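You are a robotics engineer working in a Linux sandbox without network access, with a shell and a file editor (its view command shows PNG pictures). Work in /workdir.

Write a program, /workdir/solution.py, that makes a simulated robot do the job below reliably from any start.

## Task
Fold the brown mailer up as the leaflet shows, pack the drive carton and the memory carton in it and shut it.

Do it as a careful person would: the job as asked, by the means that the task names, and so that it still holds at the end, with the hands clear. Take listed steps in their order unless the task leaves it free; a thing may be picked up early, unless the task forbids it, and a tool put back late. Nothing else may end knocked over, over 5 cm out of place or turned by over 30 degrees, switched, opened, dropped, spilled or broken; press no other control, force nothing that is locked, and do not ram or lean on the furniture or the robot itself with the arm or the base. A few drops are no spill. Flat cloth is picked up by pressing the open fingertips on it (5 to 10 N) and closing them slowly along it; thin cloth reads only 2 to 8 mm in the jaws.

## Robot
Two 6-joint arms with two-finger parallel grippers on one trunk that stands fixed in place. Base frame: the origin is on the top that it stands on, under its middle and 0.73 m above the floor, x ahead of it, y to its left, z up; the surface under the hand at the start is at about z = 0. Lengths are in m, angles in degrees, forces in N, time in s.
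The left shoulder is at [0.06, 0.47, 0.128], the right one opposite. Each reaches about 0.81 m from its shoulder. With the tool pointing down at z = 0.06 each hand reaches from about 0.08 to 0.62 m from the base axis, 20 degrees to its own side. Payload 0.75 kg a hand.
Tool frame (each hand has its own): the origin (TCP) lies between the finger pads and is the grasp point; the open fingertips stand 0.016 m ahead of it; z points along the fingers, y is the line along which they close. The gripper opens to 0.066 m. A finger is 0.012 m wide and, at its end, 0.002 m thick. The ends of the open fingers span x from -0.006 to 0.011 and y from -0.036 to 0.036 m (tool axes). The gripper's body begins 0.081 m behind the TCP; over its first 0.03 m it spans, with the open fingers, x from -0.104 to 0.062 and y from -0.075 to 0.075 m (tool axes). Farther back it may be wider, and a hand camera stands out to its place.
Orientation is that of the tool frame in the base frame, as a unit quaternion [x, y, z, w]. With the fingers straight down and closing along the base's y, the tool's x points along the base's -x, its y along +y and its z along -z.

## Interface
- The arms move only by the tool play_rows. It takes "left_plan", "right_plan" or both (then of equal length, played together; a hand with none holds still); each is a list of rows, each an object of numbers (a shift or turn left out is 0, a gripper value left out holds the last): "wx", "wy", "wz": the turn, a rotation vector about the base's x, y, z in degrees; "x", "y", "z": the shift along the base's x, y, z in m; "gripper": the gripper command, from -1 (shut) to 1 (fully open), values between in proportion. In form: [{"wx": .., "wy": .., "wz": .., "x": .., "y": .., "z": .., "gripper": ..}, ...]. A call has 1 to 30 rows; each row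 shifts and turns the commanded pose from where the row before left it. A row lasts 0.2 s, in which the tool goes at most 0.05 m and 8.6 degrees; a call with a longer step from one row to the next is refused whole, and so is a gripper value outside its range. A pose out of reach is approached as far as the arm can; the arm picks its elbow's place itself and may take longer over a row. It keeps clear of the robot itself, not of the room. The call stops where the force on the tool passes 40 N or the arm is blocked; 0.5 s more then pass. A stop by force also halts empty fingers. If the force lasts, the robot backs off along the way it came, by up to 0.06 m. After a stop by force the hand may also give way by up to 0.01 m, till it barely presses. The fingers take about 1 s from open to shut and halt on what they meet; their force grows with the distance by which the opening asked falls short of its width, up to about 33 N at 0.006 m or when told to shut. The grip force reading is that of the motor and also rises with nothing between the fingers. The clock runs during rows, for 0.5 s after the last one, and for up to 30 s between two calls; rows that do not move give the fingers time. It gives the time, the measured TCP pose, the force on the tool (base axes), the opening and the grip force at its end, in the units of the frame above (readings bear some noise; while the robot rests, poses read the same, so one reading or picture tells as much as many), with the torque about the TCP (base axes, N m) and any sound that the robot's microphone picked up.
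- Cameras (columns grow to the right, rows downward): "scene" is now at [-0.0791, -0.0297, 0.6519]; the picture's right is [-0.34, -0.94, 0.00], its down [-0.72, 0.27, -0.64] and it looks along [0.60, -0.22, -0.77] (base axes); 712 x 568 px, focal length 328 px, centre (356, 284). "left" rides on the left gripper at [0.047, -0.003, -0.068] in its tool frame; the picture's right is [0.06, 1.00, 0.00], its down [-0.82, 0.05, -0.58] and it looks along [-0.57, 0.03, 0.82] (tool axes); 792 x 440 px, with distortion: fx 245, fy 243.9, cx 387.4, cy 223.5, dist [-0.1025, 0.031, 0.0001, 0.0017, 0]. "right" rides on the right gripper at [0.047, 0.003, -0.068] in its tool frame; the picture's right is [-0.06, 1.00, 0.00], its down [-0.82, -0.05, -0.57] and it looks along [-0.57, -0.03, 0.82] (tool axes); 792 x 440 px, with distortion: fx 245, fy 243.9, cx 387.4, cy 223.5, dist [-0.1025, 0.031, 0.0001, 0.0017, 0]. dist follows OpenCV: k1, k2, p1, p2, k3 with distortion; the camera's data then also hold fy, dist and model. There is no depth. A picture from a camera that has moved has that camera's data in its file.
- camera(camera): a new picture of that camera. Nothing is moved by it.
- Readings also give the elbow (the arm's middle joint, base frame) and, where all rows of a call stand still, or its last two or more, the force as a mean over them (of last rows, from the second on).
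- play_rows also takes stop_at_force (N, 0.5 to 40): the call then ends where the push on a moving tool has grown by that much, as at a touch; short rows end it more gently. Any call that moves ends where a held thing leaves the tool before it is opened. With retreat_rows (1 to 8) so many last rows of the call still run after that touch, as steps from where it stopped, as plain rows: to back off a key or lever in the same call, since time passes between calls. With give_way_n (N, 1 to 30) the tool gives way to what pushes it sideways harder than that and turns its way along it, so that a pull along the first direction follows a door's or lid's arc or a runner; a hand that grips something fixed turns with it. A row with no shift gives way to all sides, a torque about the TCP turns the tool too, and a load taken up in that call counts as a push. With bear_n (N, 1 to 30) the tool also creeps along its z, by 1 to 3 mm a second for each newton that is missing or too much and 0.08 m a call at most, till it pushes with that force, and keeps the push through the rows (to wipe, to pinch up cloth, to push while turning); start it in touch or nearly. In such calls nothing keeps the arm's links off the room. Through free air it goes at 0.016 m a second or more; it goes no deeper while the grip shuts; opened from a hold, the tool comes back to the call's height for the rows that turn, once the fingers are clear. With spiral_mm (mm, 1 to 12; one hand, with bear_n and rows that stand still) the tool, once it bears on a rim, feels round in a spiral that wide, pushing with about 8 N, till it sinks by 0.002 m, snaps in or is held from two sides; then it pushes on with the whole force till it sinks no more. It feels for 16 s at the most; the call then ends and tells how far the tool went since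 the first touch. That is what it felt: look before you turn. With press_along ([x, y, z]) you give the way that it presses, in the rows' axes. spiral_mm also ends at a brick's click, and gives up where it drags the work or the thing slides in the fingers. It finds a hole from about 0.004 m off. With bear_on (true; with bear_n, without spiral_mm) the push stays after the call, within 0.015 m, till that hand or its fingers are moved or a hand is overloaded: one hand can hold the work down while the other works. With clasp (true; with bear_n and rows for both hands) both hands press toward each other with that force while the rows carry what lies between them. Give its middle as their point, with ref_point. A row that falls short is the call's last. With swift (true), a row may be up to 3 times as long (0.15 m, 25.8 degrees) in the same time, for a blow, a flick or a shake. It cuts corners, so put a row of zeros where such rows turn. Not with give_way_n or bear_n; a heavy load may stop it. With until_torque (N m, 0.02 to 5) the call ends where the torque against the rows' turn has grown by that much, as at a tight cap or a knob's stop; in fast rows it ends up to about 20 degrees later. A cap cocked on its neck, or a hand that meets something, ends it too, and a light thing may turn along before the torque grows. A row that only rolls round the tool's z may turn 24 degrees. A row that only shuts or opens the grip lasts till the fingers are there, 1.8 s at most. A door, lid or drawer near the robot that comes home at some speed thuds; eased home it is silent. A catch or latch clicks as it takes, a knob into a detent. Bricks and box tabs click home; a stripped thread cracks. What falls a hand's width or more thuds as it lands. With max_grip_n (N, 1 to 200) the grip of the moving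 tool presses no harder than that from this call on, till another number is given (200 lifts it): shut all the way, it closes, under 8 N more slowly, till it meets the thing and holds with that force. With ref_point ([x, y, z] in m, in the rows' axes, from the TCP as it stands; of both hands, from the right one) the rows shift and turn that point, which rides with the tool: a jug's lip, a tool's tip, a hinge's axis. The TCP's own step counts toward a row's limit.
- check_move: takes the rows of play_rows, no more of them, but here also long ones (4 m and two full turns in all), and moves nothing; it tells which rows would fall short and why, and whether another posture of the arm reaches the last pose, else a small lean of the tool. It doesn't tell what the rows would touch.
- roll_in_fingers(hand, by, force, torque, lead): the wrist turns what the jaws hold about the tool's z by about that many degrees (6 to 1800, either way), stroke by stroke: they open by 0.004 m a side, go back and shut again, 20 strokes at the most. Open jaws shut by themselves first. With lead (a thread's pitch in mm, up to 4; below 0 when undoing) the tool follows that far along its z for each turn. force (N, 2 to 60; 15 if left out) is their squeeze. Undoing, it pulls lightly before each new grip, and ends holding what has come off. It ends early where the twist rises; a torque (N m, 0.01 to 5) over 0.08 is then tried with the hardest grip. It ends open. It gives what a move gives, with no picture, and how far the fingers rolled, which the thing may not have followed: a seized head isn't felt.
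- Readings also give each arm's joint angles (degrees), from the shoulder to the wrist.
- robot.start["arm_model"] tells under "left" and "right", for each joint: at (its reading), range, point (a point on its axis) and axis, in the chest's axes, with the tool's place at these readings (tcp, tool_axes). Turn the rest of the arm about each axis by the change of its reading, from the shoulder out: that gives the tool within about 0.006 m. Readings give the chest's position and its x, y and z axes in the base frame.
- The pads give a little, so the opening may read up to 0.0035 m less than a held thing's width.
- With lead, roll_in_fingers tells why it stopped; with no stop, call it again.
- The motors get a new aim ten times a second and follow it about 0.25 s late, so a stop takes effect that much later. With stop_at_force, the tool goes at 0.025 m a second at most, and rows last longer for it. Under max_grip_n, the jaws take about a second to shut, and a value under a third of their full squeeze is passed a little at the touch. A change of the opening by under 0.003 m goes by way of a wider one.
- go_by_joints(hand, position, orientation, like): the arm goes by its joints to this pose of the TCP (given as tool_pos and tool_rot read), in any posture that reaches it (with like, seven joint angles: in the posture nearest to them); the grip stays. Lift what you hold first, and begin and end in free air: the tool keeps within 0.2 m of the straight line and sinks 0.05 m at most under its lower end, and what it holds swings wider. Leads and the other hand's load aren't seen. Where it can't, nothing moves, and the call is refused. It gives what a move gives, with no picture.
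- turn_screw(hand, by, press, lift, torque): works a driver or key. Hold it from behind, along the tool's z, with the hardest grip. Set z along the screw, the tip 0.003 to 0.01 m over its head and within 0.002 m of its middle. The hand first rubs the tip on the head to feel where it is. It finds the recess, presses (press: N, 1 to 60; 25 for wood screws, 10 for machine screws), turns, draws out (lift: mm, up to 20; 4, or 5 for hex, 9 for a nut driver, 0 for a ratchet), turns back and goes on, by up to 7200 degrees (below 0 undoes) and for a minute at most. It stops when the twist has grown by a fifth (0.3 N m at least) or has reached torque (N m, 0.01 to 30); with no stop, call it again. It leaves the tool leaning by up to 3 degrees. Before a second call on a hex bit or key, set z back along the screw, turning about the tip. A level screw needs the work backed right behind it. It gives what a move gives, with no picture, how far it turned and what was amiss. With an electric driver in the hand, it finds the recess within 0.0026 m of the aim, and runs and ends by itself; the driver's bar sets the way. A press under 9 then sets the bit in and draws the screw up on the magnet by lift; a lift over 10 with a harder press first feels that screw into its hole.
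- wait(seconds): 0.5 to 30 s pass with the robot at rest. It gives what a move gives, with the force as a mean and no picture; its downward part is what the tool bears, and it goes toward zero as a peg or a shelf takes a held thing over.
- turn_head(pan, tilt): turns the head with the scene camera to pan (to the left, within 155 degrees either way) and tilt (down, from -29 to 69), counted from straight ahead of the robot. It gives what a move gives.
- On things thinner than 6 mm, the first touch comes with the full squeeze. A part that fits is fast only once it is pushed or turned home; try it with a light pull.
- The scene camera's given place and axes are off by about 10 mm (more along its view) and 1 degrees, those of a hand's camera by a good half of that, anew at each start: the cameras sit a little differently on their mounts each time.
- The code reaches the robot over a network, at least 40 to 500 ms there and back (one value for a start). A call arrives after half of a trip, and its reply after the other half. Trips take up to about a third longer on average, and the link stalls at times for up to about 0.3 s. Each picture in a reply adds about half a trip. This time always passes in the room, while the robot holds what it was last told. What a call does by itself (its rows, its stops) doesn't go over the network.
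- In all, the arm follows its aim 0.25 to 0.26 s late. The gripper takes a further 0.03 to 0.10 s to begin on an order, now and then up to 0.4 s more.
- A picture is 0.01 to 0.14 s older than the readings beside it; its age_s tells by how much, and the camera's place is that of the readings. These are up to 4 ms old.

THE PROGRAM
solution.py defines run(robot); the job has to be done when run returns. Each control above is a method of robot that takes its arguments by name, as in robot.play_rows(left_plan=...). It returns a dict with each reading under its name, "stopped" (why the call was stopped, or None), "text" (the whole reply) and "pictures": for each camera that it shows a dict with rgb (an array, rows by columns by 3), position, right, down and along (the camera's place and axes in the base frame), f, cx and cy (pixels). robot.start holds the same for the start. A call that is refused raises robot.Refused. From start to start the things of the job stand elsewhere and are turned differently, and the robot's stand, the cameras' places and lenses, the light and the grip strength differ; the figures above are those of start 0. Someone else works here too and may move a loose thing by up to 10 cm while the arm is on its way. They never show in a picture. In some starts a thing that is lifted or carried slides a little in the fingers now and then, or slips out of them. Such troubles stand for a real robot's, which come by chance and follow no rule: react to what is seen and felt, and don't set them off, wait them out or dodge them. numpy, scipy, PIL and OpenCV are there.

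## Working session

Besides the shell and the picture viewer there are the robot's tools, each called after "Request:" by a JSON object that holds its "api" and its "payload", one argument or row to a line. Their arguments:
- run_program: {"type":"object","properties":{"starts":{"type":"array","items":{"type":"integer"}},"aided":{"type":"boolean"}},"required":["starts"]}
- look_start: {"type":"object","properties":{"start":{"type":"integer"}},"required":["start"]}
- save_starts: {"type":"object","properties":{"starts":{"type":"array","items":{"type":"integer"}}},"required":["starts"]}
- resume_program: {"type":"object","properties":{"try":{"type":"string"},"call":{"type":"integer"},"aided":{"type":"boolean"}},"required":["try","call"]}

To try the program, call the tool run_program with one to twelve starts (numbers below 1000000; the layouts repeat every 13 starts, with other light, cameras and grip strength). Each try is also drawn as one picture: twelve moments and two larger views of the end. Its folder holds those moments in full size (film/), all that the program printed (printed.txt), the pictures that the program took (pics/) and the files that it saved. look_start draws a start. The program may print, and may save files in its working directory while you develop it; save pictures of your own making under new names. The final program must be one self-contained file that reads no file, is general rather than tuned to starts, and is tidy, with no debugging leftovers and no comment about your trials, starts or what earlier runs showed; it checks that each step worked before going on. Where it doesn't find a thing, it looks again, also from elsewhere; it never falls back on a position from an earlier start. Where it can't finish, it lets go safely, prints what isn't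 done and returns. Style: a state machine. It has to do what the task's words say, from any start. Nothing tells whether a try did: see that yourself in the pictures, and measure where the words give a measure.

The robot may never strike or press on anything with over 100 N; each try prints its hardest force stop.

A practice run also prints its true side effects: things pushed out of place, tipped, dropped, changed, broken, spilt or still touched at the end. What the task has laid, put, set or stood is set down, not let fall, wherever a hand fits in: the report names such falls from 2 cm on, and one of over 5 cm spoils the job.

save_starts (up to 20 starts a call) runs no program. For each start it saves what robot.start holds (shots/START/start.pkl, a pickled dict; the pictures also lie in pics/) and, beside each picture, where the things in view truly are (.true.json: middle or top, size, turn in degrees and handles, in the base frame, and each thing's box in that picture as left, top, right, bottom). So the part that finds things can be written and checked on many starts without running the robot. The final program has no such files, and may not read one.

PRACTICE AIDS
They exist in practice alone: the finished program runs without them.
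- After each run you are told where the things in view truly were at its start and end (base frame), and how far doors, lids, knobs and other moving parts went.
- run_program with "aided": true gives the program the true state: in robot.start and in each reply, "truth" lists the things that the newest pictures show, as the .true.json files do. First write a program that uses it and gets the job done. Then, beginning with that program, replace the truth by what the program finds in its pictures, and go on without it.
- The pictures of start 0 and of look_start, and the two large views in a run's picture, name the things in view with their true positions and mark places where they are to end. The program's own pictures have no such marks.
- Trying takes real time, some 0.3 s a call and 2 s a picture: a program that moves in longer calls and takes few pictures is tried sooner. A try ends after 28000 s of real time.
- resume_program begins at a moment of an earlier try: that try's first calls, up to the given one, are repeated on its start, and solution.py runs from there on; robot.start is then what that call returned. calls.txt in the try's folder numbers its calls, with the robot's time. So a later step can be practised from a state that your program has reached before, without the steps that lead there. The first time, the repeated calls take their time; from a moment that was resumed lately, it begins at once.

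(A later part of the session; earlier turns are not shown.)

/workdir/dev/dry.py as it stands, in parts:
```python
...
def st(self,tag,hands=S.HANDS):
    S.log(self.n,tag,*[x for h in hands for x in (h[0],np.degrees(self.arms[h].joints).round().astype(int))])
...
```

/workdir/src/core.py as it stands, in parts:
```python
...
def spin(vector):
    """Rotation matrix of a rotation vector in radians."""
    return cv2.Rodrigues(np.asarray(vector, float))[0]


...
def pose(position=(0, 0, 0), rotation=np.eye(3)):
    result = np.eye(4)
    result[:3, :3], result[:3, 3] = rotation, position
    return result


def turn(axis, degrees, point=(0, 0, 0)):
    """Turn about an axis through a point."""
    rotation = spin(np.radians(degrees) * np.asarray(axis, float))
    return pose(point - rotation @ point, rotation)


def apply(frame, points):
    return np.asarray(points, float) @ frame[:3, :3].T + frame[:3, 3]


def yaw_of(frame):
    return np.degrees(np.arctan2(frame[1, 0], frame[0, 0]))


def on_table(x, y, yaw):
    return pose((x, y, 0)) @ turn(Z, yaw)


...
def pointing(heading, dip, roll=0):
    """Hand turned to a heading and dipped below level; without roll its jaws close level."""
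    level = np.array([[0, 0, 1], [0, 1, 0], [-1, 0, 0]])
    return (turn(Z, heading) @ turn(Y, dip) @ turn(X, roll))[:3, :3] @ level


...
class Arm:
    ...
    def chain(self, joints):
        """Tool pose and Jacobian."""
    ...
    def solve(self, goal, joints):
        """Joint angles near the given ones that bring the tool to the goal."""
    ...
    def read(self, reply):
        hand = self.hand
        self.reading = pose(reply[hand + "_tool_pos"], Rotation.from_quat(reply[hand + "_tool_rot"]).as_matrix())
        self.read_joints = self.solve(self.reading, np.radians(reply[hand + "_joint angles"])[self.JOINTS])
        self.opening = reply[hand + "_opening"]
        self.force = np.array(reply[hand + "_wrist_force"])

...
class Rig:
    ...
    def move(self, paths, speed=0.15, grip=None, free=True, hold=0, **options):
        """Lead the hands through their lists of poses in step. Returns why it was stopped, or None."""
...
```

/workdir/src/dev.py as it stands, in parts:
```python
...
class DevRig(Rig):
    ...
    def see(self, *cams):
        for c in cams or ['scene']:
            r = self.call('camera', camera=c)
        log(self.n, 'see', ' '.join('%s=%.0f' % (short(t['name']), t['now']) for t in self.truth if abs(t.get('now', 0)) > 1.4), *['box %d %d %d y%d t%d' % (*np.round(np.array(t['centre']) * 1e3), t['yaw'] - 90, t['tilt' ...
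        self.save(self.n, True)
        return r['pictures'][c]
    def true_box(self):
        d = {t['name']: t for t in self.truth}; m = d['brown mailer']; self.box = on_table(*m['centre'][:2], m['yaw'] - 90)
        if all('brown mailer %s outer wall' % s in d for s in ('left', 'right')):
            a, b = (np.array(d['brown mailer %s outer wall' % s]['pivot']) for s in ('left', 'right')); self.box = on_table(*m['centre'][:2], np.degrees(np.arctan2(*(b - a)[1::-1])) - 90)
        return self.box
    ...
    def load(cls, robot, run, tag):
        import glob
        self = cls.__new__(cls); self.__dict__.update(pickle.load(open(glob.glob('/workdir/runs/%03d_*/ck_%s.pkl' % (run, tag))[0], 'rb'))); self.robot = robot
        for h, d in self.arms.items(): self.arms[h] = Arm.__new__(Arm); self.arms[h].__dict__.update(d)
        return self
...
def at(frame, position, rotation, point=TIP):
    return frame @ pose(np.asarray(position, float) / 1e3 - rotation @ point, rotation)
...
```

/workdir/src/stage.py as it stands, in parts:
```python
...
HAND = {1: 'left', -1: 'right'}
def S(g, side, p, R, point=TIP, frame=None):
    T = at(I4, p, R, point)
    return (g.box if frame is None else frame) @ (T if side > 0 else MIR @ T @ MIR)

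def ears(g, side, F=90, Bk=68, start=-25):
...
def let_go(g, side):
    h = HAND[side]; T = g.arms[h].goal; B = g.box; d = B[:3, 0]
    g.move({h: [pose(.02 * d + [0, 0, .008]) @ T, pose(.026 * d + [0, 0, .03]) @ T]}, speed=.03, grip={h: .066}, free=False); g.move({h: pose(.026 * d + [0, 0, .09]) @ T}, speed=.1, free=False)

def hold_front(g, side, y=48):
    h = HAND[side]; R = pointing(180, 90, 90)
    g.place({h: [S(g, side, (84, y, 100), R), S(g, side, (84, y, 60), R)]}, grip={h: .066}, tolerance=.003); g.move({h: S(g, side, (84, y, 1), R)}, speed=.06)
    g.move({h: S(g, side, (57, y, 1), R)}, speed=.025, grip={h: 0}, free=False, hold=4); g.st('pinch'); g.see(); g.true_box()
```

```bash
cd /workdir; cat src/dev.py src/stage.py; cat dev/x.sh dev/lg.sh
```

```text
# ---------------------------------------------------------------- DEV ONLY
import pickle, os, sys
np.set_printoptions(precision=1, suppress=True, linewidth=200)
LOG = open('log.txt', 'w')
def log(*a): print(*a, file=LOG, flush=True)
SHORT = {'front wall':'F','back wall':'B','lid':'Lid','tuck flap':'Flap'}
def short(n):
    n = n[13:]
    if n in SHORT: return SHORT[n]
    w = n.split(); s = {'left': 'r', 'right': 'l'}.get(w[0])
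    return (s + '.' + {'inner wall':'in','wall top':'top','outer wall':'S','front ear':'fe','back ear':'be'}.get(' '.join(w[1:]), ' '.join(w[1:]))) if s else n
class DevRig(Rig):
    n = 0; truth = []; box = np.eye(4)
    def call(self, name, **a):
        r = Rig.call(self, name, **a); self.n += 1
        if r.get('truth'): self.truth = r['truth']
        s = [l for l in r['text'].split('\n') if 'sound' in l or 'hear' in l or 'commanded' in l or 'reach' in l]
        if r['stopped'] or s: log(self.n, '!!', r['stopped'] or '', s if not r['stopped'] else [l for l in s if r['stopped'][:20] not in l])
        return r
    def st(self, tag, hands=HANDS):
        inv = np.linalg.inv(self.box); out = []
        for h in hands:
            a = self.arms[h]; p = apply(inv @ a.tool, TIP) * 1e3; g = apply(inv @ a.goal, TIP) * 1e3
            out += [h[0].upper(), p, 'e', p - g, 'F', (a.force @ self.box[:3, :3]).round().astype(int), 'o%.1f' % (a.opening * 1e3)]
        log(self.n, tag, *out)
    def q(self, h): log('   q', h, np.degrees(self.arms[h].joints).round())
    def see(self, *cams):
        for c in cams or ['scene']:
            r = self.call('camera', camera=c)
        log(self.n, 'see', ' '.join('%s=%.0f' % (short(t['name']), t['now']) for t in self.truth if abs(t.get('now', 0)) > 1.4), *['box %d %d %d y%d t%d' % (*np.round(np.array(t['centre']) * 1e3), t['yaw'] - 90, t['tilt']) for t in self.truth if t['name'] == 'brown mailer'])
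        self.save(self.n, True)
        return r['pictures'][c]
    def true_box(self):
        d = {t['name']: t for t in self.truth}; m = d['brown mailer']; self.box = on_table(*m['centre'][:2], m['yaw'] - 90)
        if all('brown mailer %s outer wall' % s in d for s in ('left', 'right')):
            a, b = (np.array(d['brown mailer %s outer wall' % s]['pivot']) for s in ('left', 'right')); self.box = on_table(*m['centre'][:2], np.degrees(np.arctan2(*(b - a)[1::-1])) - 90)
        return self.box
    def save(self, tag, quiet=False):
        pickle.dump({**{k: v for k, v in self.__dict__.items() if k not in ('robot', 'reply')}, 'arms': {h: a.__dict__ for h, a in self.arms.items()}}, open('ck_%s.pkl' % tag, 'wb'))
        if not quiet: log(self.n, 'CHECKPOINT', tag)
    @classmethod
    def load(cls, robot, run, tag):
        import glob
        self = cls.__new__(cls); self.__dict__.update(pickle.load(open(glob.glob('/workdir/runs/%03d_*/ck_%s.pkl' % (run, tag))[0], 'rb'))); self.robot = robot
        for h, d in self.arms.items(): self.arms[h] = Arm.__new__(Arm); self.arms[h].__dict__.update(d)
        return self
def cal8(rig):
    for h, o in (('left', [-0.3,0.8,-0.9,-1.1,2.5,-0.3]), ('right', [-0.2,0.4,-0.5,-0.4,1.0,-2.5])):
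        rig.arms[h].offset = np.radians(o); rig.arms[h].aim = rig.arms[h].joints
def at(frame, position, rotation, point=TIP):
    return frame @ pose(np.asarray(position, float) / 1e3 - rotation @ point, rotation)
def finger(side, opening=OPEN): return TIP + [0, side * (opening / 2 + 0.001), 0]
def Fw(a, s=1): return turn(-s * Y, a, np.array([s * 59, 0, 1.5]))
def Ear(a, e, s=1, side=-1): return Fw(a, s) @ turn(side * X, e, np.array([0, side * 95, 1.5]))
def Sw(a, side=-1): return turn(side * X, a, np.array([0, side * 98, 1.5]))
def Roll(a, r, side=-1): return Sw(a, side) @ turn(side * X, r / 2, np.array([0, side * 161, 1.5])) @ turn(side * X, r / 2, np.array([0, side * 168, 1.5]))

def drag_to(g, x, y, yaw):
    g.see(); B = g.true_box()
    def both(B, z): return {'left': at(B, (0, 75, z), pointing(-80 - yaw_of(B) * .7, 66)), 'right': at(B, (0, -75, z), pointing(80 - yaw_of(B) * .7, 66))}
    for i in range(6):
        d = np.array([x - B[0, 3], y - B[1, 3], yaw - yaw_of(B)])
        if np.all(np.abs(d) < [.008, .008, 3]): break
        G = on_table(*(np.array([B[0, 3], B[1, 3], yaw_of(B)]) + 1.25 * d))
        g.place(both(B, 25), tolerance=.004, grip={'left': 0, 'right': 0}); g.move(both(B, -2), speed=.04); g.move(both(G, -2), speed=.05, free=False); g.move(both(G, 25), speed=.05, free=False); g.see(); B = g.true_box()
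    return B

def sync(g, *hands):
    for h in hands: a = g.arms[h]; a.command, a.aim = a.reading, a.joints
def rows(v, n): return [dict(zip('xyz', map(float, v)))] * n
DRY = 'dry' in os.getcwd()
MIR = np.diag([1., -1, 1, 1])
def mir(T, side): return T if side < 0 else MIR @ T @ MIR
I4 = np.eye(4)

def drag_to(g, x, y, yaw):
    g.see(); B = g.true_box()
    def both(B, z): return {'left': at(B, (0, 84, z), pointing(-80 - yaw_of(B) * .7, 62)), 'right': at(B, (0, -84, z), pointing(80 - yaw_of(B) * .7, 62))}
    for i in range(4):
        d = np.array([x - B[0, 3], y - B[1, 3], yaw - yaw_of(B)])
        if np.all(np.abs(d) < [.015, .015, 7]): break
        G = on_table(*(np.array([B[0, 3], B[1, 3], yaw_of(B)]) + 1.3 * d))
        g.place(both(B, 25), tolerance=.004, grip={'left': 0, 'right': 0}); g.move(both(B, -2), speed=.04); g.move(both(G, -2), speed=.05, free=False); g.move(both(G, 25), speed=.05, free=False); g.see()
        if DRY: g.box = on_table(x, y, yaw)
        B = g.true_box()
    return B

V = lambda d: pointing(180, d, -90)
def ang(g, name): return [t['now'] for t in g.truth if t['name'].endswith(name)][0] if not DRY else 40
def front_up(g, pre=24, dip=66):
    B = g.true_box(); RH = pointing(90, 55, 90); lo = finger(1); RL = pointing(-149, dip, -90); n = np.array([*cos_sin(31), 0]); E = np.array([112., 137, 0]); EAR = ('front ear', 1); arm = g.arms['left']
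    g.move({'right': at(B, (-40, -60, 60), RH), 'left': at(B, (90, 170, 80), pointing(-120, 75, -45))}, grip={'left': .066, 'right': 0})
    g.move({'right': at(B, (-35, 40, 30), RH), 'left': at(B, E + 12 * n + 50 * Z, RL, lo)})
    for attempt in range(3):
        radial = (apply(B, E / 1e3) - arm.points[0]) * [1, 1, 0] @ B[:3, :3]; radial /= np.linalg.norm(radial); push = -pre * (n - .6 * (n @ radial) * radial)
        g.place({'right': at(B, (-33, 50, 20), RH), 'left': at(B, E + 10 * n + 12 * Z, RL, lo)}, tolerance=.003)
        g.move({'right': at(B, (-33, 45, -15), RH), 'left': at(B, E + 10 * n - 8 * Z, RL, lo)}, speed=.04); g.st('land')
        g.move({'left': at(B, E + push - 5 * Z, RL, lo)}, speed=.04, free=False); g.st('edge')
        g.move({'left': [at(B, apply(folded(EAR, {EAR: a, 'front': a / 4}), E / 1e3) * 1e3 + push, RL, lo) for a in (15, 30, 42)]}, speed=.03, free=False); g.st('rod', ['left']); g.see()
        g.move({'left': at(B, E + 20 * n + 35 * Z, RL, lo), 'right': at(B, (-33, 45, 20), RH)}, speed=.06, free=False); g.see(); B = g.true_box()
        if ang(g, 'right front ear') > 15: break
    held = at(I4, (88, 105, 1.5), pointing(-120, 0, -90))
    P = lambda f: B @ folded(EAR, {EAR: min(80, 58 + f * .4), 'front': f}) @ held
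    R = folded(EAR, {EAR: 58})[:3, :3] @ held[:3, :3]
    g.place({'left': [at(B, (112, 165, 30), R, lo), at(B, (105, 160, 6), R, lo)], 'right': at(B, (0, -15, 20), RH)}, tolerance=.003); g.st('before')
    g.move({'right': at(B, (0, -20, -15), RH)}, speed=.05)
    g.move({'left': [at(B, (98, 135, 5), R, lo), at(B, (87, 102, 8), R, lo)]}, speed=.05); g.st('under'); g.see('left', 'scene')
    g.move({'left': P(0)}, speed=.025, grip={'left': 0}, free=False, hold=4); g.st('ear'); g.see('left', 'scene')
    for f in (30, 60, 85):
        g.move({'left': [P(f - 15), P(f)]}, speed=.06, free=False); g.st('lift%d' % f); g.see()
    g.call('wait', seconds=3)
    g.move({'left': P(55)}, speed=.06, free=False); g.move({'left': P(55)}, grip={'left': .03}, free=False, hold=2)
    g.move({'left': P(55) @ pose((0, 0, -.07))}, speed=.08, free=False)
    g.move({'right': at(B, (0, -25, 40), RH)}, speed=.06, free=False); g.move({'right': at(B, (-40, -150, 120), pointing(40, 70)), 'left': at(B, (80, 100, 120), V(90))}); g.see()

def grab_front(g, y=40):
    B = g.true_box()
    g.place({'left': [at(B, (88, y, 80), V(90)), at(B, (88, y, 45), V(90))]}, grip={'left': .066}); g.move({'left': at(B, (88, y, 3), V(90))}, speed=.06)
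    g.move({'left': at(B, (57, y, 3), V(90))}, speed=.025, grip={'left': 0}, free=False, hold=4); g.st('pinch'); g.see(); B = g.true_box()
    return np.linalg.inv(B) @ g.arms['left'].tool

def back_up(g):
    held = grab_front(g); G = on_table(.335, .065, -3)
    g.move({'left': G @ held}, speed=.06, free=False, hold=2)
    if DRY: g.box = G
    g.see(); B = g.true_box(); g.st('moved')
    H = pointing(30, 50, 30)
    g.place({'right': [at(B, (-114, -130, 90), H), at(B, (-114, -80, 20), H)]}, grip={'right': 0}); g.move({'right': at(B, (-112, -82, -12), H)}, speed=.04); g.st('hold'); g.see()
    _, y, h = apply(np.linalg.inv(B) @ g.arms['left'].tool, TIP) * 1e3
    def J(b, push=0, lean=None):
        F = turn(-Y, b, (-.059, 0, .0015)); p = apply(F, np.array([59 - push, y, 1.5]) / 1e3) * 1e3; d = lean or max(90, b)
        return at(B, p + h * np.array([cos_sin(d)[0], 0, cos_sin(d)[1]]), V(d))
    for b0, b1, push, lean in ((0, 50, 0, 90), (50, 100, 6, 95), (100, 115, 12, 105), (115, 125, 12, 112)):
        g.move({'left': [J(b, push, lean) for b in np.linspace(b0, b1, 4)[1:]]}, speed=.08, free=False); g.st('J%d' % b1); g.see()
    g.move({'right': [at(B, (-118, -84, 10), H), at(B, (-170, -140, 20), H), at(B, (-150, -230, 90), H)]}, speed=.08, free=False); g.st('right off'); g.see()
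    for b in (135, 145):
        g.move({'left': J(b, 14, b - 15)}, speed=.05, free=False); g.st('J%d' % b, ['left']); g.see()
    g.call('wait', seconds=20); g.see()
    for b0, b1, push in ((145, 90, 6), (90, 45, 4), (45, 0, 0)):
        g.move({'left': [J(b, push) for b in np.linspace(b0, b1, 4)[1:]]}, speed=.08, free=False); g.st('J%d' % b1, ['left']); g.see()

HAND = {1: 'left', -1: 'right'}
def S(g, side, p, R, point=TIP, frame=None):
    T = at(I4, p, R, point)
    return (g.box if frame is None else frame) @ (T if side > 0 else MIR @ T @ MIR)

def ears(g, side, F=90, Bk=68, start=-25):
    h = HAND[side]
    for name, wall, a, sx in (('front ear', 'front', F, 1), ('back ear', 'back', Bk, -1)):
        def tip(e, r=38): return apply(folded((name, 1), {wall: a, (name, 1): e}), np.array([sx * 96, 95 + r, -3]) / 1e3) * 1e3
        R = lambda e: pointing(-90 - (np.clip(e, 0, 140) * .15 if sx < 0 else 0), 45, -90)
        e0 = start if sx > 0 else -25
        g.place({h: [S(g, side, tip(e0, 75) + [0, 0, 15], R(0)), S(g, side, tip(e0), R(0))]}, tolerance=.004, grip={h: 0})
        g.move({h: [S(g, side, tip(e), R(e)) for e in (0, 30, 60, 90, 115, 140)]}, speed=.08, hold=5); g.st(name); g.see()
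        g.move({h: [S(g, side, tip(100), R(100)), S(g, side, (sx * 25, 170, 50), R(0))]}, speed=.1, free=False); g.see()

def raise_side(g, side):
    h, o = HAND[side], HAND[-side]; R = pointing(-90, 45, -90); B = g.box; held = g.arms[o].goal
    tilt = B @ turn(side * X, 5, (0, -side * .098, 0)) @ np.linalg.inv(B)
    g.move({o: tilt @ held, h: S(g, side, (0, 255, 40), R)}, speed=.1, free=[h]); g.place({h: S(g, side, (0, 250, 10), R)}, tolerance=.003); g.st('tilted'); g.see()
    g.move({h: S(g, side, (0, 218, 10), R)}, speed=.06)
    g.move({o: pose((0, 0, -.008)) @ held, h: S(g, side, (0, 205, 25), R)}, speed=.06, free=False); g.st('under'); g.see()
    for p in ((0, 183, 32), (0, 153, 44), (0, 126, 60), (0, 94, 64)):
        g.move({h: S(g, side, p, R)}, speed=.06, free=False); g.st('up', [h]); g.see()
    g.call('wait', seconds=8)

def roll_side(g, side):
    h = HAND[side]; steps = []
    for d, dip, op in ((0, 50, 66), (45, 70, 66), (90, 90, 66), (120, 90, 52), (150, 90, 32), (170, 90, 18), (180, 90, 0)):
        c, s = cos_sin(d); r = 46
        p = (4, 98 - 3.5 * (1 - c) - r * s + 1.5 * c, 64.5 + r * c + 3.5 * s) if d < 180 else (4, 94.5, 18)
        T = S(g, side, p, pointing(-90, dip, -90), finger(-1, op / 1e3) if op else TIP)
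        if d == 0: g.move({h: [S(g, side, (0, 105, 95), pointing(-90, 45, -90)), T]}, speed=.05, grip={h: [0, .066]}, free=False)
        else: g.move({h: [T]}, speed=.04, grip={h: [op / 1e3]}, free=False, hold=2)
        g.st('roll%d' % d); g.see()

def let_go(g, side):
    h = HAND[side]; T = g.arms[h].goal; B = g.box; d = B[:3, 0]
    g.move({h: [pose(.02 * d + [0, 0, .008]) @ T, pose(.026 * d + [0, 0, .03]) @ T]}, speed=.03, grip={h: .066}, free=False); g.move({h: pose(.026 * d + [0, 0, .09]) @ T}, speed=.1, free=False)

def hold_front(g, side, y=48):
    h = HAND[side]; R = pointing(180, 90, 90)
    g.place({h: [S(g, side, (84, y, 100), R), S(g, side, (84, y, 60), R)]}, grip={h: .066}, tolerance=.003); g.move({h: S(g, side, (84, y, 1), R)}, speed=.06)
    g.move({h: S(g, side, (57, y, 1), R)}, speed=.025, grip={h: 0}, free=False, hold=4); g.st('pinch'); g.see(); g.true_box()
#!/bin/bash
cat /workdir/src/core.py /workdir/src/blank.py /workdir/src/dev.py /workdir/src/stage.py - > /workdir/solution.py; python3 -m py_compile /workdir/solution.py
#!/bin/bash
d=$(ls -d /workdir/runs/* | tail -1); cat $d/log.txt | grep -E "${1:-.}" | sed "s/  */ /g; s/(the readings are from after the stop); the commanded pose is now the measured one//"; grep -A12 Traceback $d/printed.txt
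```

```bash
cd /workdir; cat dev/dry.py dev/opt.py dev/m.py; ls runs/035_start8 runs/035_start8/pics | head -100; cat runs/035_start8/log.txt | cut -c1-220
```

```text
#!/usr/bin/env python3
"""dry run of solution.py on a perfect robot: reach, wrist singularity, hand clearance"""
import sys,os,pickle,glob,numpy as np
from scipy.spatial.transform import Rotation as Rot
os.makedirs('/tmp/dry',exist_ok=True); os.chdir('/tmp/dry'); sys.path.insert(0,'/workdir')
import solution as S
def hull(op):
    h=op/2
    parts=[]
    for s in (-1,1):
        parts.append(np.array([(x,s*y,z) for z,xs,ys in ((.016,(-.003,.009),(h,h+.002)),(-.06,(-.028,.028),(h,h+.034))) for x in xs for y in ys]))
    box=lambda xs,ys,zs: np.array([(x,y,z) for x in xs for y in ys for z in zs])
    parts+=[box((-.02,.02),(-.075,.075),(-.072,-.108)),box((-.125,-.07),(-.023,.023),(-.08,-.135)),box((.03,.062),(-.012,.012),(-.06,-.09)),box((-.035,.035),(-.035,.035),(-.108,-.26))]
    return parts
def cloud(op):
    u=np.linspace(0,1,5); W=np.array([[a*b*c for a in (1-i,i) for b in (1-j,j) for c in (1-k,k)] for i in u for j in u for k in u])
    return np.concatenate([W@p for p in hull(op)])
from scipy.spatial import cKDTree
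class Dry:
    Refused=RuntimeError
    def __init__(s): s.start=pickle.load(open('/workdir/shots/8/start.pkl','rb')); s.rig=None
    def __getattr__(s,n): return lambda **a: dict(text='',stopped=None,pictures={a.get('camera'):None})
def call(self,name,**a):
    self.n+=1
    if name=='play_rows':
        rows={h:a.get(h+'_plan') for h in S.HANDS}; n=max(len(r or []) for r in rows.values()); pitch={}; res={}; gap=1; low={}
        for h in S.HANDS:
            arm=self.arms[h]
            if not hasattr(arm,'sim'): arm.sim=arm.reading.copy()
        for i in range(n):
            C={}
            for h in S.HANDS:
                arm=self.arms[h]
                if rows[h]:
                    r=rows[h][i]; g=lambda *k: np.array([r.get(x,0.) for x in k])
                    arm.sim=S.pose(arm.sim[:3,3]+g('x','y','z'),S.spin(np.radians(g('wx','wy','wz')))@arm.sim[:3,:3])
                    if 'gripper' in r: arm.opening=(r['gripper']+1)/2*.066
                    arm.read_joints=arm.solve(arm.sim,arm.read_joints); arm.reading=arm.chain(arm.read_joints)[0]
                    pitch[h]=min(pitch.get(h,999),abs(np.degrees(arm.read_joints[4])))
                C[h]=S.apply(arm.tool,cloud(arm.opening)); low[h]=min(low.get(h,1),C[h][250:,2].min())
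            gap=min(gap,cKDTree(C['left']).query(C['right'])[0].min())
        w=[]
        for h in pitch:
            arm=self.arms[h]; q=np.degrees(arm.read_joints); m=np.minimum(q-np.degrees(arm.range[:,0]),np.degrees(arm.range[:,1])-q)
            if pitch[h]<14: w.append('%s pitch %.0f'%(h,pitch[h]))
            if m.min()<5 or q[2]>165: w.append('%s limit %s'%(h,q.round()))
            if low[h]<.012: w.append('%s body low %.0f'%(h,low[h]*1e3))
        if gap<.02: w.append('gap %.0f'%(gap*1e3))
        if w: S.log(self.n,'WARN',*w)
    return dict(text='',stopped=None,pictures={a.get('camera'):None})
S.DevRig.call=call; S.Arm.FRICTION=S.Arm.FRICTION*0
S.DevRig.true_box=lambda self:self.box
S.DevRig.see=lambda self,*a:None
S.DevRig.save=lambda self,*a:None
_l=S.DevRig.load.__func__
def load(cls,*a):
    g=_l(cls,*a)
    for arm in g.arms.values(): arm.command=arm.reading; arm.lag=arm.lag*0; arm.aim=arm.joints
    return g
S.DevRig.load=classmethod(load)
S_=S; _st=S.DevRig.st
def st(self,tag,hands=S.HANDS):
    S.log(self.n,tag,*[x for h in hands for x in (h[0],np.degrees(self.arms[h].joints).round().astype(int))])
S.DevRig.st=st; S.DevRig.q=lambda *a:None
S.run(Dry()); print(open('log.txt').read() if len(sys.argv)>1 else ''.join(l for l in open('log.txt') if 'WARN' in l) or 'ok')
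"""helpers to choose hand orientations offline"""
import sys,os,pickle,itertools,numpy as np
os.makedirs('/tmp/dry',exist_ok=True); os.chdir('/tmp/dry')
exec(open('/workdir/src/core.py').read()); exec(open('/workdir/src/blank.py').read()); exec(open('/workdir/src/dev.py').read())
src=open('/workdir/dev/dry.py').read(); exec(src[src.index('def hull'):src.index('class Dry')])
ST=pickle.load(open('/workdir/shots/8/start.pkl','rb')); ARM={h:Arm(h,ST) for h in HANDS}
def ik(h,T):
    a=ARM[h]; p=T[:3,3]; best=None
    for q6 in (0,-100,100):
        q0=a.read_joints.copy(); q0[5]=np.radians(q6); q0[3]=0; q0[4]=1; q0[2]=1.4; q0[1]=.3
        q=a.solve(T,q0); F=a.chain(q)[0]; e=np.linalg.norm(F[:3,3]-p)+np.linalg.norm(F[:3,:3]-T[:3,:3])*.1
        if best is None or e<best[1]-1e-4: best=(np.degrees(q),e)
        if e<1e-3: break
    return best
def ok(h,T):
    q,e=ik(h,T); return e<1e-3 and q[4]>18 and abs(q[3])<110 and abs(q[5])<160 and q[2]>35, q.round().astype(int)
def gap(Ta,oa,others):
    t=cKDTree(apply(Ta,cloud(oa))); return min(t.query(apply(T,cloud(o)))[0].min() for T,o in others)
def low(T,o): return apply(T,cloud(o))[250:,2].min()
def search(h,B,p,others,op=0,point=TIP,heads=range(-180,180,15),dips=range(45,91,10),rolls=range(-90,91,30),n=8):
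    out=[]
    for hd,d,r in itertools.product(heads,dips,rolls):
        T=at(B,p,pointing(hd,d,r),point); g=gap(T,op,others); 
        if g>.015 and low(T,op)>.02: out.append((g,hd,d,r,T))
    out.sort(key=lambda x:-x[0]); k=0
    for g,hd,d,r,T in out:
        o,q=ok(h,T)
        if o:
            print('gap %.0f low %.0f'%(g*1e3,low(T,op)*1e3),(hd,d,r),q); k+=1
            if k>=n: break
def card(angles,skip=()):
    P=[];N=[]
    for n,(_,_,_,o) in PANELS.items():
        if n in skip: continue
        o=np.array(o,np.float32); g=[(x,y,1.5) for x in np.arange(o[:,0].min(),o[:,0].max()+1,4.) for y in np.arange(o[:,1].min(),o[:,1].max()+1,4.) if cv2.pointPolygonTest(o,(float(x),float(y)),False)>=0]
        P.append(apply(folded(n,angles),np.array(g)/1e3)); N+=[n]*len(g)
    return np.concatenate(P),N
def dense(op,skip_tip=0):
    u=np.linspace(0,1,9); W=np.array([[a*b*c for a in (1-i,i) for b in (1-j,j) for c in (1-k,k)] for i in u for j in u for k in u])
    C=np.concatenate([W@p for p in hull(op)]); N=np.repeat(['finger-','finger+','rail','d405','cam','wrist'],len(W)); k=C[:,2]<.016-skip_tip+1e-9
    return C[k],N[k]
def cgap(T,op,B,angles,skip=(),skip_tip=.02):
    P,N=card(angles,skip); C,M=dense(op,skip_tip); d,i=cKDTree(apply(B,P)).query(apply(T,C)); j=d.argmin(); return '%.0f %s/%s'%(d[j]*1e3,M[j],N[i[j]])
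#!/usr/bin/env python3
"""montage: m.py run cols scale names...  (name may end in :x0,y0,x1,y1)"""
import sys,glob
from PIL import Image,ImageDraw
run=sorted(glob.glob('/workdir/runs/*'))[-1] if sys.argv[1]=='-' else glob.glob('/workdir/runs/%03d_*'%int(sys.argv[1]))[0]
cols=int(sys.argv[2]); sc=float(sys.argv[3]); ims=[]
allf=sorted(glob.glob(run+'/pics/*.png'))
for a in sys.argv[4:]:
    n,_,box=a.partition(':')
    if n[0] in 'slr' :
        cam={'s':'scene','l':'left','r':'right'}[n[0]]; fs=[f for f in allf if f.endswith(cam+'.png') and '/000_' not in f]
        if len(n)>1:
            if '~' in n: i,j=n[1:].split('~'); fs=fs[int(i) if i else None:int(j) if j else None]
            else: fs=[fs[int(n[1:])]]
    else: fs=glob.glob(run+'/pics/%03d_*.png'%int(n))
    for f in fs:
        im=Image.open(f).convert('RGB')
        if box: im=im.crop(tuple(map(int,box.split(','))))
        im=im.resize((int(im.width*sc),int(im.height*sc)),Image.LANCZOS); ImageDraw.Draw(im).text((3,3),f.split('/')[-1][:-4],fill=(255,255,0)); ims.append(im)
w=max(i.width for i in ims); h=max(i.height for i in ims)
W=Image.new('RGB',(w*min(cols,len(ims)),h*((len(ims)+cols-1)//cols)))
for j,im in enumerate(ims): W.paste(im,(w*(j%cols),h*(j//cols)))
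W.save('/workdir/pics/a.png'); print(W.size)
runs/035_start8:
calls.txt
ck_16.pkl
ck_18.pkl
ck_27.pkl
ck_30.pkl
ck_32.pkl
ck_34.pkl
ck_36.pkl
ck_43.pkl
ck_49.pkl
ck_51.pkl
ck_56.pkl
ck_58.pkl
ck_60.pkl
ck_62.pkl
ck_64.pkl
ck_66.pkl
ck_68.pkl
ck_70.pkl
ck_72.pkl
ck_74.pkl
ck_76.pkl
ck_78.pkl
film
film.png
log.txt
pics
printed.txt
solution.py

runs/035_start8/pics:
013_scene.json
013_scene.png
022_scene.json
022_scene.png
024_scene.json
024_scene.png
033_left.json
033_left.png
034_scene.json
034_scene.png
036_left.json
036_left.png
037_scene.json
037_scene.png
039_scene.json
039_scene.png
041_scene.json
041_scene.png
043_scene.json
043_scene.png
052_scene.json
052_scene.png
059_scene.json
059_scene.png
061_scene.json
061_scene.png
067_scene.json
067_scene.png
069_scene.json
069_scene.png
071_scene.json
071_scene.png
073_scene.json
073_scene.png
075_scene.json
075_scene.png
077_scene.json
077_scene.png
079_scene.json
079_scene.png
081_scene.json
081_scene.png
084_scene.json
084_scene.png
086_scene.json
086_scene.png
088_scene.json
088_scene.png
090_scene.json
090_scene.png
13 land L [ 93.6 125.9  13.4] e [-0.4 -0.3  7.6] F [ 2  3 24] o64.5 R [-31.2  52.6   3.3] e [ 1.8  7.6 18.3] F [ 1  2 19] o0.1
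14 edge L [ 88.5 118.6  12.9] e [22.5 11.5  4.1] F [24  5  2] o65.9 R [-31.5  52.8   3.5] e [ 1.5  7.8 18.5] F [ 0  0 19] o0.1
15 rod L [ 80.3 102.1  55.9] e [20.   4.9  4.4] F [11  7 -1] o65.8
16 see l.fe=53 F=11 box 262 67 2 y9 t0
18 see l.fe=23 box 262 62 2 y10 t0
23 before L [103.9 131.5  25. ] e [-1.1  0.4  1. ] F [10 -7 -5] o65.8 R [ -1.4 -16.3  20.6] e [-1.4 -1.3  0.6] F [10 12 -5] o0.1
25 under L [95.8 77.5 25. ] e [ 8.8  4.3 -1.1] F [-7 15  3] o65.8 R [  3.3 -14.9   3.6] e [ 3.3  5.1 18.6] F [-1 -3 15] o0.1
27 see l.fe=60 box 264 65 2 y10 t0
28 ear L [ 92.5 102.1   9. ] e [ 4.5  1.8 -1. ] F [14 -7  1] o1.8 R [  3.  -14.8   3.7] e [ 3.   5.2 18.7] F [-2 -3 15] o0.1
30 see l.fe=58 F=3 box 263 63 2 y9 t0
31 lift30 L [85.1 99.4 25.2] e [5.7 1.  1. ] F [12 -9  1] o1.8 R [  2.9 -14.7   3.6] e [ 2.9  5.3 18.6] F [-3 -3 15] o0.1
32 see l.fe=70 F=29 box 263 63 2 y10 t0
33 lift60 L [69.8 96.3 36.6] e [ 4.8 -0.5  5.1] F [ 2  0 10] o1.8 R [  2.9 -14.6   3.6] e [ 2.9  5.4 18.6] F [-3 -2 14] o0.1
34 see l.fe=81 F=57 box 263 63 2 y10 t0
35 lift85 L [54.3 95.7 38.7] e [ 2.5 -1.   7.4] F [-3 -1 11] o1.8 R [  3.  -14.6   3.6] e [ 3.   5.4 18.6] F [-3 -2 14] o0.1
36 see l.fe=81 F=80 box 263 63 2 y10 t0
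43 see l.fe=46 F=44 box 262 59 2 y9 t0
48 pinch L [61.5 40.3  3.5] e [4.5 0.3 0.5] F [ 10 -12   2] o1.9 R [ -42.7 -149.9  122.3] e [-4.4 -2.6  2.3] F [ 6  8 -2] o0.1
49 see F=89 l.fe=46 box 267 58 2 y9 t0
51 see F=89 l.fe=46 box 336 62 2 y-2 t0
51 moved L [57.  42.6  3. ] e [ 0.8 -1.1 -0.6] F [-14  13   2] o1.9 R [ -86.9 -162.   122.3] e [-4.2 -3.9  2.3] F [ 4  7 -2] o0.1
55 hold L [60.1 44.8  3.1] e [ 3.9  1.  -0.5] F [-7  7  3] o1.9 R [-111.3  -77.3    6.9] e [ 0.7  4.7 18.9] F [-6 -1 19] o0.1
56 see F=90 l.fe=46 box 339 64 2 y-3 t0
57 J50 L [28.2 51.8 90.9] e [11.3  7.  -4.1] F [19 -9  2] o1.9 R [-111.7  -76.7    7.5] e [ 0.3  5.3 19.5] F [-6 -4 20] o0.1
58 see F=52 l.fe=46 B=25 Lid=13 box 321 70 52 y0 t38
59 J100 L [-70.4  47.8 122.4] e [8.3 3.1 7.6] F [10 -8 10] o1.7 R [-111.5  -76.4    6.7] e [ 0.5  5.6 18.7] F [-3 -3 19] o0.1
60 see F=5 l.fe=46 B=93 box 273 71 60 y0 t93
61 J115 L [-94.9  45.3 119.2] e [ 9.7  0.6 18.6] F [ 5 -2 21] o1.7 R [-111.5  -76.4    6.5] e [ 0.5  5.6 18.5] F [-5 -5 19] o0.1
62 see F=3 l.fe=46 B=104 r.fe=-23 box 261 71 59 y0 t105
63 J125 L [-119.4   43.6  110.2] e [ 1.5 -1.1 19.1] F [-5  1 24] o1.7 R [-111.5  -76.4    6.6] e [ 0.5  5.6 18.6] F [-4 -5 18] o0.1
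64 see F=-3 l.fe=46 B=117 r.fe=-63 box 249 71 54 y0 t117
65 right off L [-121.4   41.6  107.6] e [-0.5 -3.1 16.5] F [-4  4 14] o1.7 R [-152.2 -229.8   96.3] e [-2.2  0.2  6.3] F [ 0 14 -2] o0.1
66 see F=-6 l.fe=46 B=120 r.fe=-30 box 249 68 53 y-1 t120
67 J135 L [-133.2   42.1   84.4] e [ 0.9 -2.6  6.7] F [-3 -1 16] o1.7
68 see F=-16 l.fe=46 l.S=-2 B=137 r.fe=-30 r.S=-2 box 252 69 42 y-1 t138
69 J145 L [-146.2   40.    75.5] e [-0.  -4.8 12. ] F [-4  0 18] o1.7
70 see F=-18 l.fe=46 Lid=11 l.S=-3 B=139 r.fe=-30 r.S=-2 box 247 67 43 y-2 t150
72 see F=-19 l.fe=46 Lid=11 l.S=-2 B=140 r.fe=-30 r.S=-2 box 246 67 43 y-2 t152
73 J90 L [-56.2  41.2 121.8] e [ 2.8 -3.5  5.2] F [-8 11  2] o1.7
74 see F=-3 l.fe=46 B=94 r.fe=-30 box 286 64 60 y-2 t94
75 J45 L [25.4 44.2 89.1] e [ 3.8 -0.6  3.9] F [-9 11  1] o1.7
76 see F=43 l.fe=46 B=68 r.fe=-30 box 324 63 45 y-1 t46
77 J0 L [60.1 44.7  2.9] e [ 1.1 -0.  -1.7] F [ 3 -4  7] o1.7
78 see F=87 l.fe=46 B=68 r.fe=-30 box 340 64 2 y-1 t0
```

View /workdir/start0/pics/000_scene.png

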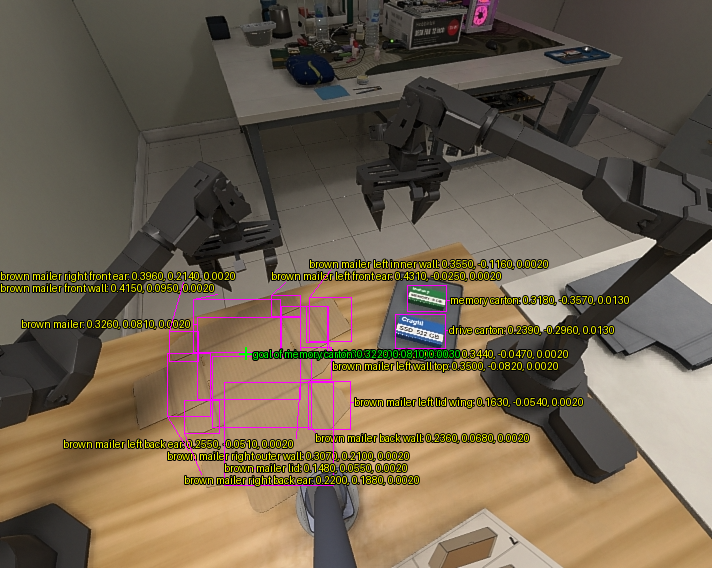

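```bash
cd /workdir; python3 dev/m.py 35 2 1.6 s-1:120,200,560,568 s-2:120,200,560,568; cat runs/038_start8/log.txt | cut -c1-200; sed -n '/^def run/,$p' solution.py
```

```text
(1408, 588)
81 see F=88 l.fe=46 B=72 r.fe=-29 box 289 79 2 y0 t0
85 see l.fe=46 F=48 r.fe=-21 B=72 box 275 76 5 y0 t4
92 pinch L [60.8 50.3  3.4] e [1.8 1.6 2.4] F [ 11 -12   0] o1.8 R [  73.5 -275.2  129.7] e [15.2 -2.9 -0.3] F [-2  0  1] o0.1
93 see F=89 l.fe=46 B=75 r.fe=-18 box 328 51 2 y45 t0
100 front ear L [58.1 48.1  3.1] e [ 1.7 -0.2  6.1] F [ 1 -2 13] o1.8 R [  4.9 -68.5 114.1] e [-4.1 -1.3 -3. ] F [13 -1  1] o0.1
101 see F=89 l.fe=46 r.fe=-18 B=75 box 328 51 2 y44 t0
103 see F=89 l.fe=46 r.fe=-18 B=75 box 328 51 2 y44 t0
109 back ear L [59.1 48.8  4.3] e [2.7 0.5 7.3] F [ 3  4 17] o1.8 R [ -40.8 -116.    51.2] e [  6.2 -47.2   4.9] F [-12 -24   7] o0.1
110 see r.be=18 F=90 r.lid wing=-2 l.fe=46 r.S=-6 r.top=4 l.S=2 r.fe=-18 B=112 Lid=-6 box 329 52 4 y45 t1
112 see F=90 l.fe=46 r.be=5 r.fe=-18 B=81 box 330 52 2 y46 t0
118 tilted L [55.6 49.3  5.6] e [0.6 1.2 4.2] F [ -1 -10   0] o1.8 R [ -14.7 -242.8  111.8] e [-1.5  4.   2.6] F [ 33 -15   0] o0.1
119 see F=90 l.fe=46 l.S=2 B=81 r.fe=-18 r.be=5 box 325 51 5 y44 t2
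121 !! stopped in row 2 (right hand): the force on the tool passed its limit at 40 N (the readings are from after the stop); the commanded pose is now the measured one []
121 under L [53.7 43.4  3.8] e [0. 0. 0.] F [ 0 -7  4] o1.8 R [  -2.2 -206.3   30.4] e [0. 0. 0.] F [24 -8  2] o0.1
122 see F=89 l.fe=46 r.fe=-18 r.be=5 B=80 box 327 46 2 y43 t0
123 !! stopped in row 2 (right hand): the force on the tool passed its limit at 40 N (the readings are from after the stop); the commanded pose is now the measured one []
123 up R [   2.7 -185.4   52.5] e [0. 0. 0.] F [-5  1 -1] o0.1
124 see F=89 l.fe=46 r.fe=-18 r.be=5 B=80 box 327 46 2 y43 t0
125 up R [   2.3 -155.4   63.9] e [ 2.3 -2.4 19.9] F [ 38 -10   0] o0.1
126 see F=89 l.fe=46 r.fe=-18 r.be=5 B=80 box 327 46 2 y43 t0
127 up R [   1.1 -130.5   64.7] e [ 1.1 -4.5  4.7] F [37 -7 -2] o0.1
128 see F=89 l.fe=46 r.fe=-18 r.be=5 B=80 box 327 46 2 y43 t0
129 up R [  1.  -97.8  70.4] e [ 1.  -3.8  6.4] F [37 -6 -1] o0.1
130 see F=89 l.fe=46 r.fe=-18 r.be=5 B=80 box 327 46 2 y43 t0
132 roll0 L [57.8 48.4  3.9] e [0.  0.1 0.1] F [-1 -1  1] o1.8 R [   6.4 -129.   102. ] e [ 2.4 -3.4 13.4] F [-28   5  -6] o66.0
133 see F=89 l.fe=46 r.fe=-18 r.be=5 B=80 box 327 46 2 y43 t0
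134 roll45 L [57.7 48.5  3.9] e [-0.1  0.1  0.1] F [-1 -1  0] o1.8 R [   6.4 -100.6  101.3] e [ 2.4 -3.2 13.4] F [-19  -1  -9] o66.0
135 see F=89 l.fe=46 r.fe=-18 r.be=5 B=80 box 327 46 2 y43 t0
136 roll90 L [57.6 48.4  3.9] e [-0.1  0.1  0.1] F [ 0 -1  1] o1.8 R [  5.7 -84.7  85.5] e [ 1.7 -2.2 17.5] F [-35  -8  -7] o66.0
137 see F=89 l.fe=46 r.fe=-18 r.be=5 B=80 box 327 46 2 y43 t0
138 roll120 L [57.6 48.4  4. ] e [-0.1  0.1  0.2] F [ 0 -2  1] o1.8 R [  6.  -82.3  55.5] e [ 2.  -3.1 11. ] F [14  2  8] o52.7
139 see F=89 l.fe=46 r.fe=-18 r.be=5 B=80 box 327 46 2 y43 t0
140 roll150 L [57.6 48.4  4. ] e [-0.1  0.1  0.2] F [ 1 -1  2] o1.8 R [  8.4 -87.6  41.8] e [ 4.4 -3.5 15.4] F [7 2 6] o31.4
141 see F=89 l.fe=46 r.fe=-18 r.be=5 B=80 box 327 46 2 y43 t0
142 roll170 L [57.6 48.4  4. ] e [-0.1  0.1  0.2] F [0 0 1] o1.8 R [  7.3 -95.3  30.7] e [ 3.3 -3.7 10.9] F [24  4  3] o18.2
143 see F=89 r.fe=-18 l.fe=46 r.be=5 B=80 box 327 46 2 y43 t0
144 roll180 L [57.6 48.4  4. ] e [-0.1  0.1  0.2] F [1 0 1] o1.8 R [  7.4 -96.9  28.8] e [ 3.4 -2.4 10.8] F [-2  1 -6] o0.0
145 see F=89 r.fe=-18 l.fe=46 r.be=5 B=80 box 327 46 2 y43 t0
def run(robot):
    g=DevRig.load(robot,35,78); B=g.true_box(); held=np.linalg.inv(B)@g.arms['left'].tool; G=on_table(.285,.075,0)
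    g.move({'right':S(g,-1,(0,260,130),pointing(-90,55,-90))})
    g.move({'left':G@held},speed=.08,free=False); g.box=G; g.see(); B=g.true_box()
    let_go(g,1); g.move({'left':at(B,(100,60,120),pointing(180,90,0))}); g.see(); g.true_box(); hold_front(g,1)
    g.move({'left':pose((0,0,-.004))@g.arms['left'].goal},free=False)
    ears(g,-1,start=-50); g.true_box(); raise_side(g,-1); g.true_box(); roll_side(g,-1)
```

View /workdir/pics/a.png

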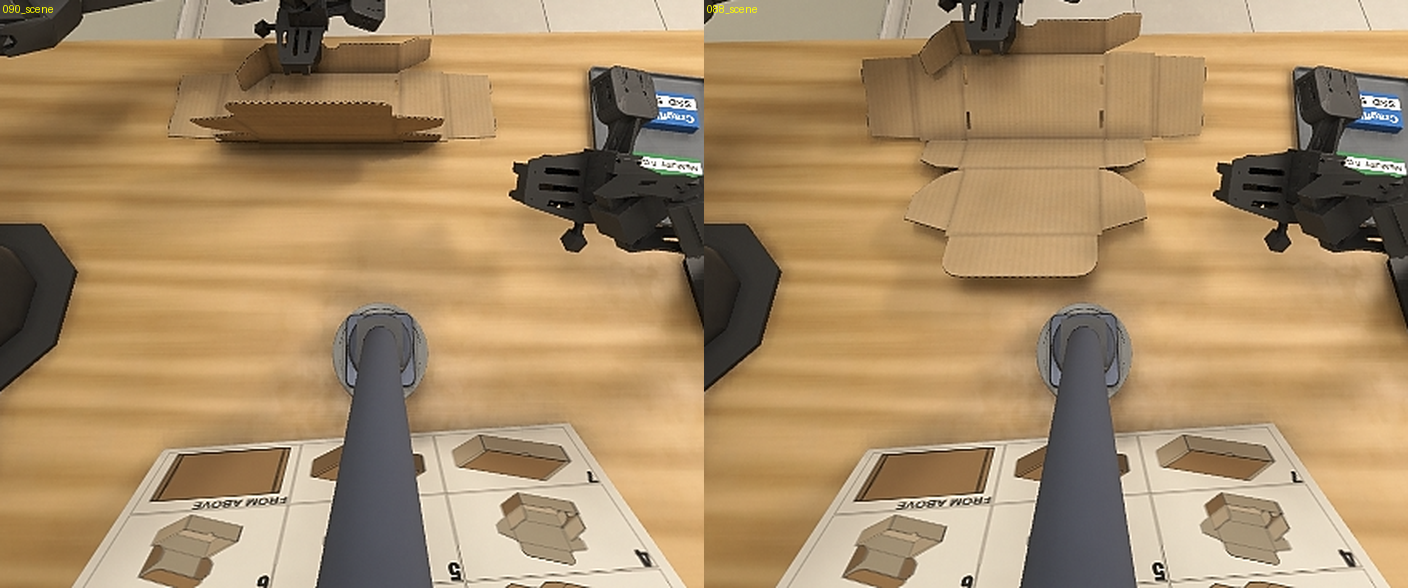

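```bash
cd /workdir; cat > /tmp/t1.py <<'E'
exec(open('/workdir/dev/opt.py').read())
a=ARM['left']; print(np.degrees(a.range).round().tolist())
B=on_table(.335,.065,-3)
for lean in (0,10):
  q=np.radians([45,20,70,0,80,135.])
  for b,d in ((0,70),(0,90),(50,90),(100,95),(115,105),(125,112),(135,120),(145,130)):
    F=turn(-Y,b,(-.059,0,.0015)); p=apply(F,np.array([59-(12 if b>90 else 0),30,1.5])/1e3)*1e3
    R=pointing(180,d,90)@spin(np.radians([0,lean,0]))
    T=at(B,p,R); q=a.solve(T,q); print(lean,b,d,np.degrees(q).round(), 'err %.1f'%(np.linalg.norm(a.chain(q)[0][:3,3]-T[:3,3])*1e3), 'x',R[:,0].round(2),'z',R[:,2].round(2))
E
python3 /tmp/t1.py; python3 - <<'E'
import json,glob
t=json.load(open(glob.glob('/workdir/shots/8/pics/*scene.true.json')[0]))
t=t if isinstance(t,list) else t.get('things',t)
for x in t[:6]: print(x)
E
```

```text
[[-175.0, 175.0], [-104.0, 70.0], [2.0, 178.0], [-175.0, 175.0], [-105.0, 126.0], [-175.0, 175.0]]
0 0 70 [ 43.  50.  55.  13.  91. 128.] err 0.0 x [-0. -1. -0.] z [-0.3  0.  -0.9]
0 0 90 [ 48.  37.  76.   0.  67. 135.] err 0.0 x [-0. -1. -0.] z [-0.  0. -1.]
0 50 90 [ 52.  25.  77.   0.  77. 139.] err 0.0 x [-0. -1. -0.] z [-0.  0. -1.]
0 100 95 [ 64.  12.  95.  -5.  71. 152.] err 0.0 x [-0. -1.  0.] z [ 0.1 -0.  -1. ]
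0 115 105 [ 72.   8. 103. -16.  64. 165.] err 0.0 x [-0. -1.  0.] z [ 0.3 -0.  -1. ]
0 125 112 [ 78.   8. 108. -24.  61. 175.] err 0.0 x [-0. -1.  0.] z [ 0.4 -0.  -0.9]
0 135 120 [ 84.   8. 112. -35.  60. 175.] err 0.0 x [-0. -1.  0.] z [ 0.5 -0.  -0.9]
0 145 130 [ 91.  12. 116. -47.  61. 175.] err 0.1 x [-0. -1.  0.] z [ 0.6 -0.  -0.8]
10 0 70 [ 40.  44.  66.  20.  81. 123.] err 0.0 x [ 0.1 -1.   0.2] z [-0.3 -0.2 -0.9]
10 0 90 [ 45.  32.  85.   9.  57. 127.] err 0.0 x [-0.  -1.   0.2] z [-0.  -0.2 -1. ]
10 50 90 [ 49.  20.  86.   8.  67. 133.] err 0.0 x [-0.  -1.   0.2] z [-0.  -0.2 -1. ]
10 100 95 [ 61.   7. 103.   1.  59. 147.] err 0.0 x [-0.  -1.   0.2] z [ 0.1 -0.2 -1. ]
10 115 105 [ 70.   3. 111. -12.  51. 162.] err 0.0 x [-0.  -1.   0.2] z [ 0.2 -0.2 -0.9]
10 125 112 [ 76.   2. 116. -24.  48. 175.] err 0.0 x [-0.1 -1.   0.2] z [ 0.4 -0.2 -0.9]
10 135 120 [ 83.   3. 121. -39.  47. 175.] err 0.1 x [-0.1 -1.   0.1] z [ 0.5 -0.2 -0.8]
10 145 130 [ 91.   6. 124. -55.  50. 175.] err 0.1 x [-0.1 -1.   0.1] z [ 0.6 -0.2 -0.8]
{'name': 'brown mailer', 'centre': [0.331, 0.002, 0.002], 'size': [0.196, 0.118, 0.003], 'yaw': 82.0, 'tilt': 0, 'foot_top_z': [0.0, 0.003], 'box': [244, 252, 335, 311]}
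{'name': 'drive carton', 'centre': [0.315, -0.391, 0.013], 'size': [0.104, 0.054, 0.018], 'yaw': 81.0, 'tilt': 0, 'foot_top_z': [0.004, 0.022], 'box': [425, 224, 475, 251]}
{'name': 'brown mailer inside', 'top': [0.327, 0.003, 0.003], 'size': [0.152, 0.091], 'yaw': 82.0}
{'name': 'memory carton', 'centre': [0.216, -0.375, 0.013], 'size': [0.088, 0.046, 0.017], 'yaw': 81.0, 'tilt': 0, 'foot_top_z': [0.004, 0.021], 'box': [440, 259, 486, 285]}
{'name': 'order tray', 'centre': [0.266, -0.383, 0.006], 'size': [0.17, 0.24, 0.012], 'yaw': 81.0, 'tilt': 0, 'foot_top_z': [0.0, 0.012], 'box': [408, 213, 509, 306]}
{'name': 'brown mailer right inner wall', 'centre': [0.357, 0.2, 0.002], 'handles': [[0.36, 0.223, 0.002]], 'moves': 'turns', 'axis': [0.99, -0.13, 0.0], 'pivot': [0.353, 0.169, 0.002], 'now': 0.0, 'shut_open': [90.0, 0.0], 'box': [182, 272, 214, 319]}
```

```bash
cd /workdir; python3 - <<'E'
s=open('src/stage.py').read()
i=s.index('def let_go'); j=s.index('def hold_front')
s=s[:i]+'''def let_go(g, side):
    h = HAND[side]; T = g.arms[h].goal; B = g.box; d = B[:3, 0]
    g.move({h: T}, grip={h: .066}, free=False, hold=3)
    g.move({h: [pose(.018 * d + [0, 0, .006]) @ T, pose(.024 * d + [0, 0, .03]) @ T]}, speed=.05, free=False); g.move({h: pose(.024 * d + [0, 0, .09]) @ T}, speed=.1, free=False)

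def lean_front(g, side, a):
    h = HAND[side]; B = g.box
    return B @ turn(-Y, a, (.059, 0, .0015)) @ np.linalg.inv(B) @ g.arms[h].goal

'''+s[j:]
open('src/stage.py','w').write(s)
E
dev/x.sh <<'E'
def run(robot):
    g=DevRig.load(robot,35,78); B=g.true_box(); held=np.linalg.inv(B)@g.arms['left'].tool; G=on_table(.285,.075,0)
    g.move({'right':S(g,-1,(0,260,130),pointing(-90,55,-90))})
    g.move({'left':G@held},speed=.08,free=False); g.box=G; g.see(); B=g.true_box()
    let_go(g,1); g.move({'left':at(B,(100,60,120),pointing(180,90,180))}); g.see(); g.true_box(); hold_front(g,1,40); g.st('held')
    if abs(yaw_of(g.box))>12: return
    g.move({'left':pose((0,0,-.004))@g.arms['left'].goal},free=False)
    ears(g,-1,start=-50); g.true_box()
E
python3 dev/dry.py v
```

```text
87 pinch l [ 51  27  93   0  60 141] r [ 29  -5 120  38  52  11]
87 held l [ 51  27  93   0  60 141] r [ 29  -5 120  38  52  11]
90 front ear l [ 51  28  93   0  59 141] r [ 51  25 104  64  30   0]
93 back ear l [ 51  28  93   0  59 141] r [ 55  23 105  61  42 -10]
```

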